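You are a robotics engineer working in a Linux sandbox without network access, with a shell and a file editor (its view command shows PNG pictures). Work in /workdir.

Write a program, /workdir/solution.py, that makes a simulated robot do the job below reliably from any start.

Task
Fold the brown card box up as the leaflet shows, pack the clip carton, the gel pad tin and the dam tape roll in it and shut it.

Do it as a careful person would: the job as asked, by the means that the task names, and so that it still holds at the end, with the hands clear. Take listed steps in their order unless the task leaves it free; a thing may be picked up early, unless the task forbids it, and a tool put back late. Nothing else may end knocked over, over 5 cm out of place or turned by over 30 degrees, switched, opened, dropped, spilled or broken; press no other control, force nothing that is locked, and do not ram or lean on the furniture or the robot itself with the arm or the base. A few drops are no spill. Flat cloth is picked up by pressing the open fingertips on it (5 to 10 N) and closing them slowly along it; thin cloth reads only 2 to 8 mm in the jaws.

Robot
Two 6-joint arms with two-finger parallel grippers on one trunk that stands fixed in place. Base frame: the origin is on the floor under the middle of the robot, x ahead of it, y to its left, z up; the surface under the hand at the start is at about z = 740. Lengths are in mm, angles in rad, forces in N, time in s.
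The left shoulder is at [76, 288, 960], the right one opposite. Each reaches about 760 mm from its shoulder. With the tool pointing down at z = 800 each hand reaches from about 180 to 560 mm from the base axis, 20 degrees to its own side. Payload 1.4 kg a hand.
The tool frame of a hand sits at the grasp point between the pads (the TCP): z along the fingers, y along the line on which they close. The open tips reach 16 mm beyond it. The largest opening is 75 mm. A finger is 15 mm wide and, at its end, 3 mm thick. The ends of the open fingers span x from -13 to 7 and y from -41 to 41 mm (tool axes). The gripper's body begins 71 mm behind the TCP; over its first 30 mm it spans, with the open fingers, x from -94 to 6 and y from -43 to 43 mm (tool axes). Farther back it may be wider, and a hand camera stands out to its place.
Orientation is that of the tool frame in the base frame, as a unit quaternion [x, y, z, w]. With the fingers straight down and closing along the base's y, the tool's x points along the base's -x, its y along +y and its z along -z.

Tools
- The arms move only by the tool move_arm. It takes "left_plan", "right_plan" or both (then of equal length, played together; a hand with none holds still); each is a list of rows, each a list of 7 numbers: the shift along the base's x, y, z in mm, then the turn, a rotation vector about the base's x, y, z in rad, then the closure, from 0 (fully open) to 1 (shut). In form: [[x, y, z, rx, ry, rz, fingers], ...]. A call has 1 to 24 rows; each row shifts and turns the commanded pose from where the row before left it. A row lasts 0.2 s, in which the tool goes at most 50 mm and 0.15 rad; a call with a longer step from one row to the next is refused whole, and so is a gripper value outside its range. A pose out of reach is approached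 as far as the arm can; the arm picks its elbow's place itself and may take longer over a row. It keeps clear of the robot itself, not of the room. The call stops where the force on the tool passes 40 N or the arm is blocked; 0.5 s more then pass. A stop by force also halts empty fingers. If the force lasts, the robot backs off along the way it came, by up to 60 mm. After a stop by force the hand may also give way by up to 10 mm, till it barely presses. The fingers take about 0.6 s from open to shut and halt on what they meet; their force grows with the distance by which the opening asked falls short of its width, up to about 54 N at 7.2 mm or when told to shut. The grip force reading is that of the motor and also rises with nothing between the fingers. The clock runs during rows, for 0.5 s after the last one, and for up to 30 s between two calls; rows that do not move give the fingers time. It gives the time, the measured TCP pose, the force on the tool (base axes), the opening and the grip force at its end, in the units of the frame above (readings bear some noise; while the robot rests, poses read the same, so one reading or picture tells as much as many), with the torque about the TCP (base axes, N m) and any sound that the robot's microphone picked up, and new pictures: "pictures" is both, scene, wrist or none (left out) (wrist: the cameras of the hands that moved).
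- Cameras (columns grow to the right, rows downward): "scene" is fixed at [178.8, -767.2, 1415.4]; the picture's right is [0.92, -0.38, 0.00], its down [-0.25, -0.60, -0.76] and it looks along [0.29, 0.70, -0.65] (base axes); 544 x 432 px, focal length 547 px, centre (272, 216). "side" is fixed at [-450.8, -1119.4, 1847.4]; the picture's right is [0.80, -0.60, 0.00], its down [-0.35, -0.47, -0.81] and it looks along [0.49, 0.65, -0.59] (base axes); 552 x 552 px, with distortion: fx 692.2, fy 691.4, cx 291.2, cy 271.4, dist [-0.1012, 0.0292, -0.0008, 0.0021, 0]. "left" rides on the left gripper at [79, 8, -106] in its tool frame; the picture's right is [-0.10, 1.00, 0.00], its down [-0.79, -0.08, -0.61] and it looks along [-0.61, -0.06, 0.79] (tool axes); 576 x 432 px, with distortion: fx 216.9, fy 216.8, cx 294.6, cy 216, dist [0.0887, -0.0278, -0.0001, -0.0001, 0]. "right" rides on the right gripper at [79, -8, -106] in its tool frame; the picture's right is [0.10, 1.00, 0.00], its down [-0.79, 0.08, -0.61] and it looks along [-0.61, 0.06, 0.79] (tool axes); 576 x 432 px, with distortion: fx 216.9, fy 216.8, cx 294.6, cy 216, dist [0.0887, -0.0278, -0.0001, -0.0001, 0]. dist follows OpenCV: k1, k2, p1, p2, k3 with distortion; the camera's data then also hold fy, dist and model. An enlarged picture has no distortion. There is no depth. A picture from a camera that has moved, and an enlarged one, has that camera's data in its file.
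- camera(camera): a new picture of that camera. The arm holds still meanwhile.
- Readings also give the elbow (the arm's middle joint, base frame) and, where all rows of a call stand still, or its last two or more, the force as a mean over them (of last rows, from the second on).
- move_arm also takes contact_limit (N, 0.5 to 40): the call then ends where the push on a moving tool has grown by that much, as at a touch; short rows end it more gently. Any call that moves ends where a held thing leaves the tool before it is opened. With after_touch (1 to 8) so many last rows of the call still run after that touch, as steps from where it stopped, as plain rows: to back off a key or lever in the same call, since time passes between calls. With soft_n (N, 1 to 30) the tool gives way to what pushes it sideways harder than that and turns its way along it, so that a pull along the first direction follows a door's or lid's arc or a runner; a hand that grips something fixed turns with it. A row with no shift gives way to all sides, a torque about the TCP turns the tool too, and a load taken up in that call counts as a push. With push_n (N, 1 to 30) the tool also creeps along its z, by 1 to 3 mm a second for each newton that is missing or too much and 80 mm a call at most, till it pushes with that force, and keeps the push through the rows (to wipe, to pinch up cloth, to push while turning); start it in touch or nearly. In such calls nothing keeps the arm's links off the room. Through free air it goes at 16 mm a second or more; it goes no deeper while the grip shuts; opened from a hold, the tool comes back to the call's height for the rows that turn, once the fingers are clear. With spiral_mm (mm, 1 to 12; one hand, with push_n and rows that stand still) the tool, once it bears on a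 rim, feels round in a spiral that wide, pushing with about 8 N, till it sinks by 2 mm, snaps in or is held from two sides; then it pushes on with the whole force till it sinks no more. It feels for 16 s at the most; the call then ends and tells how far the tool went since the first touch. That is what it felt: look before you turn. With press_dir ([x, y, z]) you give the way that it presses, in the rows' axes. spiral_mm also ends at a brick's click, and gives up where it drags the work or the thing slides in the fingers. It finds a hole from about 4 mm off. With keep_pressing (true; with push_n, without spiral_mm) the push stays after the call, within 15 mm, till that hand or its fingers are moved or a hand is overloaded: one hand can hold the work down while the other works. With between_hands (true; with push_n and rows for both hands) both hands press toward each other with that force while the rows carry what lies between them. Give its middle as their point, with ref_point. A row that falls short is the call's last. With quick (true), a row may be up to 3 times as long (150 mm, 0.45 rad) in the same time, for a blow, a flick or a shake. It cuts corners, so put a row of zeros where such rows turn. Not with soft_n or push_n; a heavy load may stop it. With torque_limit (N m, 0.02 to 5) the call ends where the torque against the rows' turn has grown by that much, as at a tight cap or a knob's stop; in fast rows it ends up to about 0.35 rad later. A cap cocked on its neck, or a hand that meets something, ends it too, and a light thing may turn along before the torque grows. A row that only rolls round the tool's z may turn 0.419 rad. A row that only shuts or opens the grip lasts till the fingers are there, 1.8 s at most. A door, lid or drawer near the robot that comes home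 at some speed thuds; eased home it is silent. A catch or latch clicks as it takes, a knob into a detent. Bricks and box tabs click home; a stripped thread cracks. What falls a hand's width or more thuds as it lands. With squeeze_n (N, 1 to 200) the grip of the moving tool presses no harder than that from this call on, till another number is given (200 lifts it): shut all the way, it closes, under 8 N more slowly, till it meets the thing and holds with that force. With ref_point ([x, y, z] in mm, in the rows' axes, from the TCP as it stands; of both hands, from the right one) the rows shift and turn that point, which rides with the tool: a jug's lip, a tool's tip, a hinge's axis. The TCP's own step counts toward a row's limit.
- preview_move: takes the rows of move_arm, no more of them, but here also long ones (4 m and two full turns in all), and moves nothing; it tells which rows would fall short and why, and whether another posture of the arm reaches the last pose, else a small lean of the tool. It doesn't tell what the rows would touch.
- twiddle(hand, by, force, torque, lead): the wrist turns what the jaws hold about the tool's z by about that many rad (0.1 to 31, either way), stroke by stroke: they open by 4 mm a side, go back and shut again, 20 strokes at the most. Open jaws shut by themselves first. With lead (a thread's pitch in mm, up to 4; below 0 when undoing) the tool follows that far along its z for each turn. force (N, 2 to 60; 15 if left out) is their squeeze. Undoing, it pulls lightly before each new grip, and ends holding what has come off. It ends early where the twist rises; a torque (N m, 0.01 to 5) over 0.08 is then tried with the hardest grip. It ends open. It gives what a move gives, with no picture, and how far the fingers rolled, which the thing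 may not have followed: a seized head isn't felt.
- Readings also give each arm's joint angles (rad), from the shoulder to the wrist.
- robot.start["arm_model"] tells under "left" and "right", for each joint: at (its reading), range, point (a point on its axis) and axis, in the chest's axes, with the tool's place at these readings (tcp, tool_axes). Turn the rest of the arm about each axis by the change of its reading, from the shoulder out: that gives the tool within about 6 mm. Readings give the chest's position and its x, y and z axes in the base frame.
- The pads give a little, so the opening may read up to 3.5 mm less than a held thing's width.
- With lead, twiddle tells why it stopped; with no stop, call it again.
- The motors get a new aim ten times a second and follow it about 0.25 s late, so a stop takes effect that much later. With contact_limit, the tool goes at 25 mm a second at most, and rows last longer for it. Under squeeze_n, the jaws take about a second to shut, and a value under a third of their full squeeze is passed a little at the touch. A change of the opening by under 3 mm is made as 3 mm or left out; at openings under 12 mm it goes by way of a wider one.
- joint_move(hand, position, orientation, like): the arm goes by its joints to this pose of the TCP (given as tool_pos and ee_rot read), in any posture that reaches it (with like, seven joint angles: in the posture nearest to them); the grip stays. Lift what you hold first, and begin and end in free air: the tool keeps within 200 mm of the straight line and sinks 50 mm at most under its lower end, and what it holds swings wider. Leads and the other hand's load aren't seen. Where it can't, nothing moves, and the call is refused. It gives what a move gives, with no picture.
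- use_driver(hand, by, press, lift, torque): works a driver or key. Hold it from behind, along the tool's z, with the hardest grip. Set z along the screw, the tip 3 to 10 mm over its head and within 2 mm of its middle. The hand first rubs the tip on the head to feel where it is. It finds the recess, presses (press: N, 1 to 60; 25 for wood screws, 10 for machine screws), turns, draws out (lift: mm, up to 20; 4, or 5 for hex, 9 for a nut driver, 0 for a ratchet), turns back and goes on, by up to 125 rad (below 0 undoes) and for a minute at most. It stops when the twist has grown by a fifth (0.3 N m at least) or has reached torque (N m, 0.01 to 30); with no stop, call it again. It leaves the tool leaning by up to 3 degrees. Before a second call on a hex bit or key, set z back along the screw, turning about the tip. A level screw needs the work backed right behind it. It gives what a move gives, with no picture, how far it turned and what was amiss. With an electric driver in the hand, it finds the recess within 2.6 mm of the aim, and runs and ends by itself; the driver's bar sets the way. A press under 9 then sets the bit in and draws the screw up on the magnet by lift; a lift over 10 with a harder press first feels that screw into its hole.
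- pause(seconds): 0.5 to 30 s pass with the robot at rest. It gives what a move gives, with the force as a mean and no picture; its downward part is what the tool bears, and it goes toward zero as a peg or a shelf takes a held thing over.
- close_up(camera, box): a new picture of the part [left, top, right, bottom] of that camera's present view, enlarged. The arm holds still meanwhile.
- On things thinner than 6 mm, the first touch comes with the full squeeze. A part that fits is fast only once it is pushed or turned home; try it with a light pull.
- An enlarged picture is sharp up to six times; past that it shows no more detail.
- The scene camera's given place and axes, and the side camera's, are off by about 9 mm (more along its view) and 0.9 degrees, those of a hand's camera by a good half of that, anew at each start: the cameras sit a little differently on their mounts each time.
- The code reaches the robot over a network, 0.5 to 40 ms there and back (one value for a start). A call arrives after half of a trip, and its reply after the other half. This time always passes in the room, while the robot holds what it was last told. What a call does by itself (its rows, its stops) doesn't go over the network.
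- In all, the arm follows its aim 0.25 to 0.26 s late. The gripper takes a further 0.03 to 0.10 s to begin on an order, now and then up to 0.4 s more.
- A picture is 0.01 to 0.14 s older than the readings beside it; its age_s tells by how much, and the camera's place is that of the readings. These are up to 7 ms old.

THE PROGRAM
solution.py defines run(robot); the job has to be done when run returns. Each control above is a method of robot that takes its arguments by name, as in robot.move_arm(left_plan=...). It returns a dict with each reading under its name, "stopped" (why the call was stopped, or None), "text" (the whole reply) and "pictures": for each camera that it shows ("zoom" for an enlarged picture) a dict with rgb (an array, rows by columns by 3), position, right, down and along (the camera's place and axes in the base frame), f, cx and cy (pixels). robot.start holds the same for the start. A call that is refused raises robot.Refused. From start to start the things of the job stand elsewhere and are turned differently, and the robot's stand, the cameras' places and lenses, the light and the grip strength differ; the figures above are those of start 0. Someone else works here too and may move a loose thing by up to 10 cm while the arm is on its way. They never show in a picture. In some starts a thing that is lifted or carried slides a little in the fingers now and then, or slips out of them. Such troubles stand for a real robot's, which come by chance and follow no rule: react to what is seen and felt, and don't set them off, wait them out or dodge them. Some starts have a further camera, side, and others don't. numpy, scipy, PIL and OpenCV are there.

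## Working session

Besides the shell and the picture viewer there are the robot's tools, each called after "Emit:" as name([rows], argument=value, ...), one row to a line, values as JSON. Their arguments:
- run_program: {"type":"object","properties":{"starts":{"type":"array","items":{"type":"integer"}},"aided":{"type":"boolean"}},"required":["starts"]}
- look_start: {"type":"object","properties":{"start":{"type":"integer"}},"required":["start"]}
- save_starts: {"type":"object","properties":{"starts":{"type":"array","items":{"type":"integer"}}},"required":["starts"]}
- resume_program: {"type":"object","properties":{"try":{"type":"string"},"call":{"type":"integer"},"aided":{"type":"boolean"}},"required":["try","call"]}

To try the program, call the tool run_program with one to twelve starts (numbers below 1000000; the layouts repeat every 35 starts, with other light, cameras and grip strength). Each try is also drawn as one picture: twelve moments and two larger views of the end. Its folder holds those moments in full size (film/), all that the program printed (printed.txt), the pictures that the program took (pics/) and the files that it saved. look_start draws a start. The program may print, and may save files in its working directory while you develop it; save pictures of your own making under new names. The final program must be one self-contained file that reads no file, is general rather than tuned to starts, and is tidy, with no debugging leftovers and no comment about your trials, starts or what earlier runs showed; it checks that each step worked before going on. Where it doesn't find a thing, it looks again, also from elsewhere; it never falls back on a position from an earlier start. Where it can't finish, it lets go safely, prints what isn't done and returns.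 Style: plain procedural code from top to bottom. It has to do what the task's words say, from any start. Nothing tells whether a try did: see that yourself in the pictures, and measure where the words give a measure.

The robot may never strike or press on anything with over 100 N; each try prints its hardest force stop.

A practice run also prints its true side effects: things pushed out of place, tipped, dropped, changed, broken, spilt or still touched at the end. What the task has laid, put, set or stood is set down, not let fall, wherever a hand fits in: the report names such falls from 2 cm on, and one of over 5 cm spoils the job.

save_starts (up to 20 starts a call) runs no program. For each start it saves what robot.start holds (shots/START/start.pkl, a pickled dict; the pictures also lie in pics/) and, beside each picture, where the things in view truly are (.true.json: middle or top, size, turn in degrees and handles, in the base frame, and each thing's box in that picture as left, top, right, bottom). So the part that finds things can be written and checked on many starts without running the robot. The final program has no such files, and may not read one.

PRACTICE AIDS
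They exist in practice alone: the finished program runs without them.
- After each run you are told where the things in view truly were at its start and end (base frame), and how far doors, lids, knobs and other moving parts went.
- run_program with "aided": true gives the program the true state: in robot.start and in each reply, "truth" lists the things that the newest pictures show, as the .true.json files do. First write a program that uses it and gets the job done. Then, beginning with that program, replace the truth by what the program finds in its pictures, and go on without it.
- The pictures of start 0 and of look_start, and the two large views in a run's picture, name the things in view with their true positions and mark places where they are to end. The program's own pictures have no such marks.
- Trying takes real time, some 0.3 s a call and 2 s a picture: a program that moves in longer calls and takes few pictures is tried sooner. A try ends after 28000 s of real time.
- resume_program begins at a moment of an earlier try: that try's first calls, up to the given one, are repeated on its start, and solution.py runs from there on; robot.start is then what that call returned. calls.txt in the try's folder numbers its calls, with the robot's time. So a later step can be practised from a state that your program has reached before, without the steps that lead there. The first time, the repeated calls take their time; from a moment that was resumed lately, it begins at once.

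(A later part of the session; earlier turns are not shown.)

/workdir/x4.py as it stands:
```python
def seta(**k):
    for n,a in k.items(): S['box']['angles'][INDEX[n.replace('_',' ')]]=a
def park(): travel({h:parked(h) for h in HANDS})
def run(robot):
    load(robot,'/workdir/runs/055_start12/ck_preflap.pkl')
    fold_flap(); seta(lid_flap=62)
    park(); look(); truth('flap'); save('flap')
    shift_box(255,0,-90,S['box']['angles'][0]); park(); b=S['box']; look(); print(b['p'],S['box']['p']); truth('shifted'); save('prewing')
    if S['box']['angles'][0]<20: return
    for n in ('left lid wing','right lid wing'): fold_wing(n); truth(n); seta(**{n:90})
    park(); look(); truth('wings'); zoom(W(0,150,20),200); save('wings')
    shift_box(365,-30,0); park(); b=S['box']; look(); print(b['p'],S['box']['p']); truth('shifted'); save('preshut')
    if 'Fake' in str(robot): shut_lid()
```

```bash
cd /workdir; ls; wc -l p1.py p2.py p3.py p4.py dev.py x4.py dry.py; cat p1.py
```

```text
an1.py
cal.pkl
dev.py
dry.py
dv.py
e4.py
lib0.py
lib_box.py
lib_ik.py
lib_mv.py
mk.sh
old
p1.py
p2.py
p3.py
p4.py
pics
runs
sheet.py
shots
solution.py
start0
t10.py
t11.py
t12.py
t13.py
t14.py
t15.py
t5.py
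t6.py
t7.py
t8.py
t9.py
x1.py
x2.py
x3.py
x4.py
x5.py
  274 p1.py
  341 p2.py
  139 p3.py
  251 p4.py
   66 dev.py
   13 x4.py
   39 dry.py
 1123 total
import cv2
import numpy as np
from scipy.ndimage import map_coordinates
from scipy.optimize import least_squares
from scipy.spatial.transform import Rotation

HANDS = ('left', 'right')
SIDE = {'left': 1, 'right': -1}
OTHER = {'left': 'right', 'right': 'left'}
TABLE = 740.0
UP = np.array([0, 0, 1.0])
DOWN = np.diag([-1.0, 1, -1])
TIP = np.array([0, 0, 16.0])
S = {}  # what the program knows: readings, aims, calibration, the box and the things


class Trouble(Exception):
    """A step can't be done or didn't work."""


# ---------------------------------------------------------------- geometry

def vec(*v):
    return np.array(v, float)


def unit(v):
    return np.asarray(v, float) / np.linalg.norm(v)


def rot(v):
    return cv2.Rodrigues(np.asarray(v, float))[0]


def about(axis, degrees):
    return rot(np.radians(degrees) * np.asarray(axis, float))


def rotvec(R):
    return Rotation.from_matrix(R).as_rotvec()


def wrap(degrees):
    return (degrees + 180) % 360 - 180


def heading(v):
    return np.degrees(np.arctan2(v[1], v[0]))


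def frame(z, y):
    """Tool axes with the fingers along z, closing along y as nearly as can be."""
    z = unit(z)
    x = unit(np.cross(y, z))
    return np.column_stack([x, np.cross(z, x), z])


# ---------------------------------------------------------------- the arms' kinematics

FLANGE = np.array([[0, 0, 1.0], [0, 1, 0], [-1, 0, 0]])
LOW = vec(-2.6, -1.536, 0.035, -1.536, -1.536, -2.059)
HIGH = vec(2.6, 2.059, 3.054, 1.536, 1.536, 2.059)
WEIGHTS = vec(0, 14.4, 9.6, 4.5, 3.5, 7.4)  # N, of the link after each joint
FLEX = vec(0.6, 0.6, 1.1, 8, 14, 8) / 1000  # rad per N m that a joint gives way unseen by its reading


def forward(hand, q):
    """The TCP's place and axes for joint angles q, with a point and the axis of each joint."""
    R = rot([0, 0, q[0]])
    p = vec(60, 300 * SIDE[hand], 960)
    points, axes = [p], [UP]
    p = p + 20 * R[:, 0]
    for angle, link in ((q[1], [0, 0, 264]), (q[2] - np.pi / 2, [245, 0, 60]), (q[3], [74, 0, 0])):
        points.append(p)
        axes.append(R[:, 1])
        R = R @ rot([0, angle, 0])
        p = p + R @ link
    R = R @ rot([0, 0, q[4]])
    points += [p, p]
    axes += [R[:, 2], R[:, 0]]
    R = R @ rot([q[5], 0, 0]) @ FLANGE
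    return p + 166.3 * R[:, 2] + 44 * R[:, 0], R, np.array(points), np.array(axes)


def inverse(hand, p, R):
    """Joint angles for a pose of the TCP, or None beyond the arm's length."""
    wrist = p - 166.3 * R[:, 2] - 44 * R[:, 0] - [60, 300 * SIDE[hand], 960]
    swing = np.arctan2(wrist[1], wrist[0])
    M = rot([0, 0, -swing]) @ R @ FLANGE.T
    pitch = np.arctan2(-M[2, 0], M[0, 0])
    out = np.hypot(wrist[0], wrist[1]) - 20 - 74 * np.cos(pitch)
    up = wrist[2] + 74 * np.sin(pitch)
    span, upper, fore = np.hypot(out, up), 264, 252.24
    if not 30 < span < upper + fore - 0.5:
        return None
    a = np.arctan2(up, out) + np.arccos((upper ** 2 + span ** 2 - fore ** 2) / (2 * upper * span))
    b = np.arctan2(up - upper * np.sin(a), out - upper * np.cos(a)) - np.arctan2(60, 245)
    return vec(swing, np.pi / 2 - a, a - b, pitch + b, np.arcsin(np.clip(M[1, 0], -1, 1)), np.arctan2(-M[1, 2], M[1, 1]))


def torques(hand, q, force, at):
    """The joints' torques (N m) from the arm's weight, and those that press with a force at the tool's point `at`."""
    p, R, points, axes = forward(hand, q)
    middles = np.vstack([points[0], (points[1:4] + points[2:5]) / 2, points[4] + 20 * R[:, 2], p + R @ [-30, 0, -100]])
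    moments = np.cumsum((WEIGHTS[:, None] * middles)[::-1], 0)[::-1] - np.cumsum(WEIGHTS[::-1])[::-1, None] * points
    return (axes[:, 1] * moments[:, 0] - axes[:, 0] * moments[:, 1]) / 1000, np.cross(axes, p + R @ at - points) @ force / 1000


def mount(hand, cal):
    """The turn and the shift by which the arm's foot is off its given place."""
    foot, tilt = vec(60, 300 * SIDE[hand], 960), rot([cal[9], cal[10] - 0.013, 0])
    return tilt, foot + cal[6:9] - tilt @ foot


def joints_for(hand, p, R):
    """The joint readings at which the TCP truly has this pose."""
    tilt, shift = mount(hand, S['cal'][hand])
    q = inverse(hand, tilt.T @ (p - shift), tilt.T @ R)
    return None if q is None else q - S['cal'][hand][:6] - FLEX * torques(hand, q, np.zeros(3), TIP)[0]


def margin(hand, p, R):
    """How far (rad) a pose of the TCP keeps from the joints' ends and from the stretched arm."""
    q = joints_for(hand, p, R)
    return -1.0 if q is None else min((q - LOW).min(), (HIGH - q).min(), q[2] - 0.5)


def read_pose(hand, reply=None):
    reply = reply or S['reply']
    return np.array(reply[hand + '_tool_pos'], float), Rotation.from_quat(reply[hand + '_ee_rot']).as_matrix()


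def read_joints(hand, reply=None):
    a, s = (reply or S['reply'])[hand + '_joint angles'], SIDE[hand]
    q = inverse(hand, *read_pose(hand, reply))
    return vec(-s * a[0], a[1], a[3], a[4], s * (a[5] - np.pi / 2), -s * a[6]) if q is None else q


def true_pose(hand, q=None, cal=None, force=np.zeros(3), at=TIP):
    """Where the TCP truly is at the joint readings q."""
    cal = S['cal'][hand] if cal is None else cal
    q = (read_joints(hand) if q is None else q) + cal[:6]
    weight, press = torques(hand, q, force, at)
    (p, R), (tilt, shift) = forward(hand, q + FLEX * (weight - press / 2))[:2], mount(hand, cal)
    return tilt @ p + shift, tilt @ R


def place_of(hand, at=TIP):
    p, R = true_pose(hand, force=S['arm'][hand]['force'], at=S['arm'][hand]['at'])
    return p + R @ at


# ---------------------------------------------------------------- motion

STIFF = vec(80, 80, 80, 10, 10, 10)  # N m per rad
LAG = np.array([[-5, -17, -19, -15, -13, -10], [6, 19, 13, 13, 14, 12]]) / 1000  # rad by which each joint trails, either way


def way(p=None, R=None, grip=None, force=None, at=None, seconds=0):
    """A way point: the tool's point `at` goes to p and presses with `force`; what is left out stays."""
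    return dict(p=p, R=R, grip=grip, force=force, at=at, seconds=seconds)


def adopt(hand):
    """Take the arm's present pose as its aim."""
    arm = S['arm'][hand]
    arm['sent'] = read_pose(hand)
    arm['p'], arm['R'] = true_pose(hand)
    arm['force'], arm['sense'] = np.zeros(3), np.zeros(6)


def sample(ways, speed, turn):
    """Cut way points into states 0.2 s apart, as many for each hand."""
    now = {h: {k: S['arm'][h][k] for k in ('p', 'R', 'grip', 'force', 'at')} for h in ways}
    path = {h: [] for h in ways}
    for i in range(max(map(len, ways.values()))):
        legs, seconds = {}, 0.2
        for h in ways:
            w = ways[h][i] if i < len(ways[h]) else way()
            a = now[h]
            b = {k: a[k] if w[k] is None else np.asarray(w[k], float) for k in ('R', 'grip', 'force', 'at')}
            first = a['p'] + a['R'] @ b['at']
            last = first if w['p'] is None else np.asarray(w['p'], float)
            b['p'] = last - b['R'] @ b['at']
            twist = rotvec(b['R'] @ a['R'].T)
            seconds = max(seconds, w['seconds'], np.linalg.norm(last - first) / speed, np.linalg.norm(b['p'] - a['p']) / 200,
                          np.linalg.norm(twist) / turn, np.linalg.norm(b['force'] - a['force']) / 30)
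            legs[h], now[h] = (a, b, first, last, twist), b
        count = int(np.ceil(seconds * 5 - 1e-6))
        for h, (a, b, first, last, twist) in legs.items():
            for u in np.arange(1, count + 1) / count:
                R = rot(twist * u) @ a['R']
                path[h].append(dict(p=first + (last - first) * u - R @ b['at'], R=R, at=b['at'],
                                    grip=float(a['grip'] + (b['grip'] - a['grip']) * u),
                                    force=a['force'] + (b['force'] - a['force']) * u))
    return path


def aims(hand, path):
    """Poses to command so that the soft arm follows the path: friction and the wanted force are fed forward."""
    arm = S['arm'][hand]
    before, sense, lag, out = joints_for(hand, arm['p'], arm['R']), arm['sense'], arm['lag'], []
    for state in path:
        q = joints_for(hand, state['p'], state['R'])
        if q is None or (q < LOW).any() or (q > HIGH).any():
            raise Trouble(f'the {hand} hand does not reach {np.round(state["p"])}')
        step, before = q - (q if before is None else before), q
        sense, lag = np.clip(sense + step / 0.002, -1, 1), LAG + (lag - LAG) * np.exp(-np.abs(step) / 0.25)
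        press = torques(hand, q, state['force'], state['at'])[1]
        aim = np.clip(q + lag[0] + (lag[1] - lag[0]) * (sense + 1) / 2 + press * (FLEX / 2 + 1 / STIFF), LOW, HIGH)
        out.append(dict(state, sense=sense, lag=lag, sent=forward(hand, aim)[:2]))
    return out


def move(ways, speed=200, turn=0.65, hold=2, **options):
    """Run way points, given by hand. Tells whether all of it was run."""
    ways = {h: w if isinstance(w, list) else [w] for h, w in ways.items()}
    plan = {h: aims(h, path) for h, path in sample(ways, speed, turn).items()}
    sent = {h: S['arm'][h]['sent'] for h in plan}
    rows = []
    for i in range(len(next(iter(plan.values())))):
        step = {h: np.r_[plan[h][i]['sent'][0] - sent[h][0], rotvec(plan[h][i]['sent'][1] @ sent[h][1].T)] for h in plan}
        parts = int(max(max(np.linalg.norm(d[:3]) / 49, np.linalg.norm(d[3:]) / 0.148) for d in step.values())) + 1
        rows += [{h: [*map(float, step[h] / parts), plan[h][i]['grip']] for h in plan}] * parts
        sent = {h: plan[h][i]['sent'] for h in plan}
    rows += [{h: [0.0] * 6 + [plan[h][-1]['grip']] for h in plan}] * hold
    pictures = options.pop('pictures', None)
    for i in range(0, len(rows), 24):
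        if pictures and i + 24 >= len(rows):
            options['pictures'] = pictures
        reply = S['reply'] = S['robot'].move_arm(**{h + '_plan': [r[h] for r in rows[i:i + 24]] for h in plan}, **options)
        if reply['stopped'] or 'short by' in reply['text']:
            for h in plan:
                adopt(h)
                S['arm'][h]['grip'] = rows[i][h][6]
            return False
    for h in plan:
        S['arm'][h].update(plan[h][-1])
    return True


def settle(*hands, within=1.0):
    """Bring hands that touch nothing nearer to their aims, learning how far each joint trails here."""
    for _ in range(4):
        off = [h for h in hands if np.linalg.norm(place_of(h) - S['arm'][h]['p'] - S['arm'][h]['R'] @ TIP) > within]
        for h in hands:
            arm, q = S['arm'][h], read_joints(h)
            trail, miss = inverse(h, *arm['sent']) - q, joints_for(h, arm['p'], arm['R']) - q
            arm['lag'] = np.where([arm['sense'] < -0.9, arm['sense'] > 0.9], np.clip(trail, LAG - 0.015, LAG + 0.015), arm['lag'])
            if h in off:
                arm['sense'] = np.where(np.abs(miss) > vec(1, 1, 1, 2, 2, 8) / 1000, np.sign(miss), arm['sense'])
        if not off:
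            break
        move({h: way() for h in off})


def insist(hand, most=12, within=1.5, rounds=4):
    """Press the harder towards the aim the more the hand falls short of it. Gives what is still missing."""
    arm = S['arm'][hand]
    for i in range(rounds + 1):
        miss = arm['p'] + arm['R'] @ arm['at'] - place_of(hand, arm['at'])
        if np.linalg.norm(miss) < within or i == rounds:
            return miss
        force = arm['force'] + 0.3 * miss
        move({hand: way(force=force * min(1, most / np.linalg.norm(force)))})


def begin(robot):
    S.clear()
    S.update(robot=robot, reply=robot.start, cal={h: np.zeros(17) for h in HANDS}, views=[], spots=[], tips={h: [] for h in HANDS})
    S['arm'] = {h: dict(grip=0.0, at=TIP, lag=LAG) for h in HANDS}
    for h in HANDS:
        adopt(h)
```

```bash
cd /workdir; cat p2.py
```

```text
# ---------------------------------------------------------------- the blank

def mirrored(outline):
    return [(-x, y) for x, y in outline[::-1]]


def whole(half):
    return half + mirrored(half)


def blank_panels():
    """Each panel's parent, a point and the axis of its crease, and its outline when flat (x to the right, y to the lid)."""
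    panels = {
        'base': (None, None, None, whole([(86.5, -69), (86.5, 69)])),
        'front wall': ('base', (0, -69), (-1, 0), whole([(88, -118), (88, -69)])),
        'wall top': ('front wall', (0, -118), (-1, 0), whole([(84.3, -125), (84.3, -118)])),
        'inner wall': ('wall top', (0, -125), (-1, 0),
                       whole([(31, -172.2), (31, -175.2), (65, -175.2), (65, -172.2), (81, -172.2), (81, -125)])),
        'back wall': ('base', (0, 69), (1, 0), whole([(86.7, 69), (86.7, 118.3)])),
        'lid': ('back wall', (0, 118.3), (1, 0), whole([(82, 118.3), (82, 246.2)])),
        'lid flap': ('lid', (0, 246.2), (1, 0), whole([(77, 246.2), (65.5, 288)]))}
    for s, name, turn in ((1, 'right', list), (-1, 'left', mirrored)):
        panels[name + ' side'] = ('base', (86.5 * s, 0), (0, -s), turn([(86.5, -66.8), (136, -66.8), (136, 66.8), (86.5, 66.8)]))
        panels[name + ' front ear'] = (name + ' side', (0, -65.6), (-1, 0),
                                       turn([(90, -65.6), (90, -125.5), (124.5, -125.5), (134, -105.5), (134, -65.6)]))
        panels[name + ' back ear'] = (name + ' side', (0, 65.7), (1, 0),
                                      turn([(90, 65.7), (134, 65.7), (134, 102.5), (124.5, 123), (90, 123)]))
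        panels[name + ' lid wing'] = ('lid', (82 * s, 0), (0, -s),
                                      turn([(82, 125.5), (89, 127), (99, 133), (108, 144), (117, 159), (123.5, 170.5), (123.5, 225), (82, 240.9)]))
    return panels


def within(outline, x, y):
    outline = np.asarray(outline, float)
    inside = np.zeros(np.shape(x), bool)
    for (x0, y0), (x1, y1) in zip(outline, np.roll(outline, -1, 0)):
        if y0 != y1:
            inside ^= ((y0 > y) != (y1 > y)) & (x < x0 + (y - y0) * (x1 - x0) / (y1 - y0))
    return inside


def edge_points():
    """Points along the panels' edges: panel, place, outward direction, and whether the edge is a crease."""
    slot = [(29.3, -65.2), (29.3, -60.3), (66, -60.3), (66, -65.2)]
    rows = []
    for i, outline in [*enumerate(p[3] for p in PANELS.values()), (0, slot), (0, mirrored(slot))]:
        outline = np.array(outline, float)
        for a, b in zip(outline, np.roll(outline, -1, 0)):
            count, along = int(np.linalg.norm(b - a) / 4), unit(b - a)
            rows += [[i, *(a + (b - a) * (k + 0.5) / count), along[1], -along[0]] for k in range(count)]
    rows = np.array(rows)
    beyond = (rows[:, 1:3] + 0.4 * rows[:, 3:5]).T
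    crease = np.any([within(p[3], *beyond) & (rows[:, 0] != i) for i, p in enumerate(PANELS.values())], 0)
    return rows[:, 0].astype(int), rows[:, 1:3], rows[:, 3:5], crease


PANELS = blank_panels()
INDEX = {name: i for i, name in enumerate(PANELS)}
EDGE_PANEL, EDGE_PLACE, EDGE_OUT, EDGE_CREASE = edge_points()


def flat_box(x, y, yaw):
    return dict(p=vec(x, y, TABLE + 1.5), R=about(UP, yaw), angles=np.zeros(len(PANELS)))  # the base's own angle is its tilt


def panel_frames(box):
    """For each panel the turn and the shift that take its flat coordinates to the base frame."""
    tilt, crease = about([-1, 0, 0], box['angles'][0]), vec(0, 69, 0)
    turns, shifts = [box['R'] @ tilt], [box['p'] + box['R'] @ (crease - tilt @ crease)]
    for angle, (parent, point, axis, _) in list(zip(box['angles'], PANELS.values()))[1:]:
        R, t = turns[INDEX[parent]], shifts[INDEX[parent]]
        fold, point = about([*axis, 0], angle), vec(*point, 0)
        turns.append(R @ fold)
        shifts.append(t + R @ (point - fold @ point))
    return np.array(turns), np.array(shifts)


def outline_points(box):
    """Points along all the panels' edges, as they are folded."""
    turns, shifts = panel_frames(box)
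    return shifts[EDGE_PANEL] + np.einsum('nij,nj->ni', turns[EDGE_PANEL, :, :2], EDGE_PLACE)


# ---------------------------------------------------------------- cameras

def project(cam, points):
    d = (np.asarray(points, float) - cam['position']) @ cam['axes']
    depth = np.maximum(d[..., 2], 1e-3)
    x, y = np.clip(d[..., 0] / depth, -1.9, 1.9), np.clip(d[..., 1] / depth, -1.9, 1.9)
    k1, k2, p1, p2, k3 = cam['dist']
    r2 = np.minimum(x * x + y * y, cam['r2'])
    scale = 1 + k1 * r2 + k2 * r2 ** 2 + k3 * r2 ** 3
    x, y = x * scale + 2 * p1 * x * y + p2 * (r2 + 2 * x * x), y * scale + p1 * (r2 + 2 * y * y) + 2 * p2 * x * y
    return np.stack([x, y], -1) * cam['focal'] + cam['centre']


def camera_of(picture):
    axes = Rotation.from_matrix(np.column_stack([picture['right'], picture['down'], picture['along']])).as_matrix()
    height, width = picture['rgb'].shape[:2]
    return dict(rgb=picture['rgb'], position=np.array(picture['position'], float), axes=axes, size=vec(width, height),
                focal=vec(picture['f'], picture.get('fy') or picture['f']), centre=vec(picture['cx'], picture['cy']),
                dist=np.zeros(5) if picture.get('dist') is None else picture['dist'],
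                r2=1.1 * (width ** 2 + height ** 2) / (2 * picture['f']) ** 2)


def nudged(cam, change):
    return dict(cam, position=cam['position'] + change[:3], axes=rot(change[3:6]) @ cam['axes'])


def hand_view(hand, picture):
    """A hand camera's picture with the camera in the tool's axes, and the joints' readings."""
    cam, (p, R) = camera_of(picture), read_pose(hand)
    return dict(cam, position=R.T @ (cam['position'] - p), axes=R.T @ cam['axes'], hand=hand, joints=read_joints(hand))


def in_base(view, cal=None):
    """The camera of a hand's view, placed in the base frame by the calibration."""
    cal = S['cal'][view['hand']] if cal is None else cal
    cam, (p, R) = nudged(view, cal[11:]), true_pose(view['hand'], view['joints'], cal)
    return dict(cam, position=p + R @ cam['position'], axes=R @ cam['axes'])


def pick(image, pixels, order=1):
    return map_coordinates(image, [pixels[..., 1] - 0.5, pixels[..., 0] - 0.5], order=order, mode='nearest')


def in_picture(cam, pixels, border=4):
    return ((pixels > border) & (pixels < cam['size'] - border)).all(-1)


def brownness(rgb):
    """Red over blue: high on card, low on the table and the robot, whatever the shade."""
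    rgb = cv2.GaussianBlur(rgb.astype(np.float32), (0, 0), 0.8) + 12
    return np.log(rgb[..., 0] / rgb[..., 2])


def card_mask(rgb):
    """+1 on card, -1 on bright things of other colours, 0 on dark ones."""
    brown, bright = brownness(rgb), cv2.blur(rgb.max(2), (3, 3)) > 70
    level = cv2.threshold(np.uint8(np.clip(brown[bright], -0.2, 0.8) * 200 + 40), 0, 255, cv2.THRESH_OTSU)[0] / 200 - 0.2
    return np.where(brown > level, 1, -1).astype(np.float32) * bright


def top_view(cam, image, z, step):
    """An image of the camera laid onto the plane at height z, rows along x and columns along y."""
    x, y = np.meshgrid(np.arange(0, 950, step), np.arange(-700, 700, step), indexing='ij')
    pixels = project(cam, np.stack([x, y, np.full(x.shape, z)], -1))
    uv = np.float32(pixels - 0.5)
    return cv2.remap(image, uv[..., 0], uv[..., 1], cv2.INTER_LINEAR), in_picture(cam, pixels, 1)


def find_blank(cam):
    """The flat blank's place and turn, by its outline anywhere on the table, and how well that matches (up to 1)."""
    step, half = 4, 80
    image, seen = top_view(cam, card_mask(cam['rgb']), TABLE + 3, step)
    image = np.pad(image * seen, half)
    best = (-1,)
    for yaw in range(-180, 180, 3):
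        shape = np.zeros((2 * half + 1,) * 2, np.uint8)
        for panel in PANELS.values():
            corners = np.array(panel[3]) @ about(UP, yaw)[:2, :2].T / step + half
            cv2.fillPoly(shape, [np.int32(corners[:, ::-1] * 16)], 1, shift=4)
        template = np.float32(2.0 * shape - cv2.dilate(shape, np.ones((11, 11))))
        score = cv2.matchTemplate(image, template, cv2.TM_CCORR) / np.abs(template).sum()
        i, j = np.unravel_index(score.argmax(), score.shape)
        best = max(best, (score[i, j], i * step, j * step - 700, yaw))
    return flat_box(*best[1:]), best[0]


def flat_edges(box):
    """The cut edges on the upper face of the flat blank: points and outward directions."""
    cut = ~EDGE_CREASE
    return (np.c_[EDGE_PLACE[cut], np.full(cut.sum(), 1.5)] @ box['R'].T + box['p'],
            np.c_[EDGE_OUT[cut], np.zeros(cut.sum())] @ box['R'].T)


def align_roughly(cam, box, reach):
    """Turn the camera, by up to `reach` degrees, so that the flat blank's outline has card inside and none outside."""
    points, out = flat_edges(box)
    mask = cv2.GaussianBlur(card_mask(cam['rgb']), (0, 0), 1.5)
    pairs = np.stack([points - 6 * out, points + 6 * out])[:, ::3]
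    best, turn = -1e9, np.zeros(3)
    for span in (reach, reach / 3):
        centre = turn
        for step in np.stack(np.meshgrid(*[np.linspace(-span, span, n) for n in (11, 11, 5)]), -1).reshape(-1, 3):
            pixels = project(nudged(cam, np.r_[0, 0, 0, cam['axes'] @ np.radians(centre + step)]), pairs)
            values = pick(mask, pixels, 0) * in_picture(cam, pixels).all(0)
            if (values[0] - values[1]).sum() > best:
                best, turn = (values[0] - values[1]).sum(), centre + step
    return nudged(cam, np.r_[0, 0, 0, cam['axes'] @ np.radians(turn)])


def align(cam, box, reaches=(14, 8, 5, 3, 3)):
    """Move the camera so that the flat blank's outline lies on the picture's edges. Gives it and the count of points that fit."""
    points, out = flat_edges(box)
    rgb = cam['rgb'].astype(np.float32)
    card = cv2.GaussianBlur(rgb[..., 0] - rgb[..., 2], (0, 0), 0.7)
    robot = cv2.dilate(cv2.morphologyEx(np.uint8(rgb.max(2) < 70), cv2.MORPH_OPEN, np.ones((5, 5))), np.ones((7, 7)))
    change, fitting = np.zeros(6), 0
    for reach in reaches:
        now = nudged(cam, change)
        pixels = project(now, points)
        along = project(now, points + np.cross(UP, out)) - pixels
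        normal = along[:, ::-1] * [-1, 1] / (np.linalg.norm(along, axis=1)[:, None] + 1e-9)
        offsets = np.arange(-reach - 1, reach + 1.1, 0.5)
        line = pixels[:, None] + normal[:, None] * offsets[:, None]
        profile = pick(card, line)
        drop, offsets = (profile[:, :-4] - profile[:, 4:]) * (1 - pick(robot, line[:, 2:-2], 0)), offsets[2:-2]
        k = np.clip((drop * np.exp(-0.5 * (offsets / reach) ** 2)).argmax(1), 1, len(offsets) - 2)
        a, b, c = (drop[np.arange(len(k)), k + i] for i in (-1, 0, 1))
        found = pixels + normal * (offsets[k] + np.clip(0.25 * (a - c) / np.minimum(a - 2 * b + c, -1e-6), -0.5, 0.5))[:, None]
        ok = in_picture(cam, pixels) & (b > 12) & (a > 0) & (c > 0)
        if ok.sum() < 30:
            return cam, 0
        fit = least_squares(lambda v: np.r_[((project(nudged(cam, v), points[ok]) - found[ok]) * normal[ok]).sum(1), v / ([30] * 3 + [0.1] * 3)],
                            change, loss='cauchy', f_scale=reach / 6, x_scale=[1] * 3 + [0.005] * 3, max_nfev=15)
        change, fitting = fit.x, int((np.abs(fit.fun[:-6]) < 0.7).sum())
    return nudged(cam, change), fitting


# ---------------------------------------------------------------- calibration

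TIP_MARKS = np.array([[5.5, -38.65, 14.5], [5.5, 38.65, 14.5]])  # the open fingers' corners that stand out in their camera
CAL_SPREAD = np.r_[[0.008] * 3, [0.04] * 3, [4] * 3, [0.006] * 2, [6] * 3, [0.006] * 3]  # joints' zeros, arm's foot, camera's mount


def find_tips(view):
    """The pixels of the two open fingers' ends, or None against a dark ground."""
    grey, found = view['rgb'].astype(np.float32).mean(2), []
    for mark in TIP_MARKS:
        pixel = project(view, mark)
        along, corner = unit(pixel - project(view, mark * [0, 1.04, 0] - [0, 0, 10])), np.int32(pixel) - 32
        patch = cv2.resize(grey[corner[1]:corner[1] + 84, corner[0]:corner[0] + 64], None, fx=4, fy=4, interpolation=cv2.INTER_CUBIC)
        dark = np.percentile(patch, 4)
        labels = cv2.connectedComponents(np.uint8(patch < dark + 30))[1]
        if not labels[-1].any():
            return None
        points = np.argwhere(labels == np.bincount(labels[-1][labels[-1] > 0]).argmax())[:, ::-1]
        x, y = points[(points @ along).argmax()]
        if y < 24 or not 20 <= x < patch.shape[1] - 20:
            return None
        light = np.percentile(patch[y - 24:y + 12, x - 20:x + 20], 65)
        labels = cv2.connectedComponents(np.uint8(patch < (dark + light) / 2 + 3))[1]
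        if light < dark + 55 or not labels[y, x]:
            return None
        points = np.argwhere(labels == labels[y, x])[:, ::-1]
        far = points @ along
        end = points[far > far.max() - 12].mean(0)
        found.append((end + along * (far.max() - end @ along) + 0.5) / 4 + corner)
    return np.array(found)


def calibration_errors(values):
    """Misfits of both arms' calibration and the blank's spots to all that the hand cameras have seen."""
    cal, spots = dict(zip(HANDS, values[:34].reshape(2, 17))), values[34:].reshape(-1, 3)
    errors = [cal[h] / CAL_SPREAD for h in HANDS] + [(spots - S['spots']).ravel() / 1000]
    for view, spot, position, axes in S['views']:
        cam, box = in_base(view, cal[view['hand']]), flat_box(*spots[spot])
        errors.append((cam['position'] + 150 * cam['axes'][:, 2] - box['p'] - box['R'] @ (position + 150 * axes[:, 2])) / 0.7)
        errors.append(cv2.Rodrigues(cam['axes'] @ (box['R'] @ axes).T)[0].ravel() / 0.0025)
    for h in HANDS:
        if S['tips'][h]:
            seen = np.median([tips for _, tips in S['tips'][h]], 0)
            errors.append((project(nudged(S['tips'][h][0][0], cal[h][11:]), TIP_MARKS) - seen).ravel() / 0.3)
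    return np.concatenate(errors)


def learn_from(hand, picture, rough):
    """Fit the flat blank in a hand's picture, and improve the calibration and the blank's place by it."""
    view, box = hand_view(hand, picture), S['box']
    tips = find_tips(view) if S['arm'][hand]['grip'] == 0 else None
    if tips is not None:
        S['tips'][hand].append((dict(view, rgb=None), tips))
    cam, fitting = align(align_roughly(in_base(view), box, rough), box)
    if fitting < 110:
        return False
    S['views'].append((dict(view, rgb=None), len(S['spots']) - 1, box['R'].T @ (cam['position'] - box['p']), box['R'].T @ cam['axes']))
    recalibrate()
    return True


def recalibrate():
    values = np.r_[S['cal']['left'], S['cal']['right'], np.ravel(S['spots'])]
    steps = np.r_[CAL_SPREAD, CAL_SPREAD, np.ones(len(values) - 34)] / 100
    slopes = None
    for _ in range(4):
        errors = calibration_errors(values)
        if slopes is None:
            slopes = np.column_stack([calibration_errors(values + step) - errors for step in np.diag(steps)])
            weights = np.ones(len(errors))
        else:
            weights = (1 + (errors / 3) ** 2) ** -0.5
        values = values - steps * np.linalg.lstsq(slopes * weights[:, None], errors * weights, rcond=None)[0]
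    for h, cal in zip(HANDS, values[:34].reshape(2, 17)):
        arm = S['arm'][h]
        q, S['cal'][h] = joints_for(h, arm['p'], arm['R']), cal
        arm['p'], arm['R'] = true_pose(h, q)
    S['spots'] = list(values[34:].reshape(-1, 3))
    S['box'] = flat_box(*S['spots'][-1])


def viewing_poses(hand, count):
    """Poses of the fingertips from which the hand's camera sees much of the blank, with the joints as unlike as can be."""
    s, points = SIDE[hand], flat_edges(S['box'])[0][::4]
    lens, poses = S['lens'][hand], []
    for x, y, z, lean, pitch, roll in np.stack(np.meshgrid([310, 390, 470], [-60, 40, 140, 240], [815, 870], [-10, 20, 45], [-25, 5], [-65, -20, 25, 70]), -1).reshape(-1, 6):
        R = about([-s, 0, 0], lean) @ about([0, 1, 0], pitch) @ about(UP, roll * s) @ DOWN
        p = vec(x, y * s, z) - R @ TIP
        if margin(hand, p, R) > 0.2 and min((p + R @ [100, 0, -120])[0], (p + R @ [-44, 0, -200])[0]) > 220:
            pixels = project(dict(lens, position=p + R @ lens['position'], axes=R @ lens['axes']), points)
            clear = in_picture(lens, pixels, 10) & (pixels[:, 1] < 190 + 0.6 * np.abs(pixels[:, 0] - 290))
            poses.append((clear.mean(), p + R @ TIP, R, joints_for(hand, p, R)))
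    poses = sorted(poses, key=lambda pose: -pose[0])[:max(40, len(poses) // 3)]
    chosen = poses[:1]
    while len(chosen) < count:
        chosen.append(max(poses, key=lambda pose: min(np.linalg.norm(pose[3] - c[3]) for c in chosen)))
    return [pose[1:3] for pose in chosen]


def parked(hand):
    return way([280, 380 * SIDE[hand], 900], DOWN, 0, np.zeros(3), TIP)


def calibrate():
    """Find the blank from afar, then learn from it where the fingers and all cameras truly are."""
    S['lens'] = {h: dict(hand_view(h, S['robot'].start['pictures'][h]), rgb=None) for h in HANDS}
    move({h: parked(h) for h in HANDS}, pictures='scene')
    scene = camera_of(S['reply']['pictures']['scene'])
    S['box'], match = find_blank(scene)
    S['spots'].append(vec(*S['box']['p'][:2], heading(S['box']['R'][:, 0])))
    for h in HANDS:
        good = 0
        for p, R in viewing_poses(h, 10):
            move({h: way(p, R, at=TIP)}, hold=3, pictures='wrist')
            good += learn_from(h, S['reply']['pictures'][h], 10 if good < 2 else 4)
            if good == 6:
                break
        move({h: parked(h)})
    S['scene'] = dict(align(align_roughly(scene, S['box'], 2.5), S['box'], (6, 4, 3, 2, 2))[0], rgb=None)
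```

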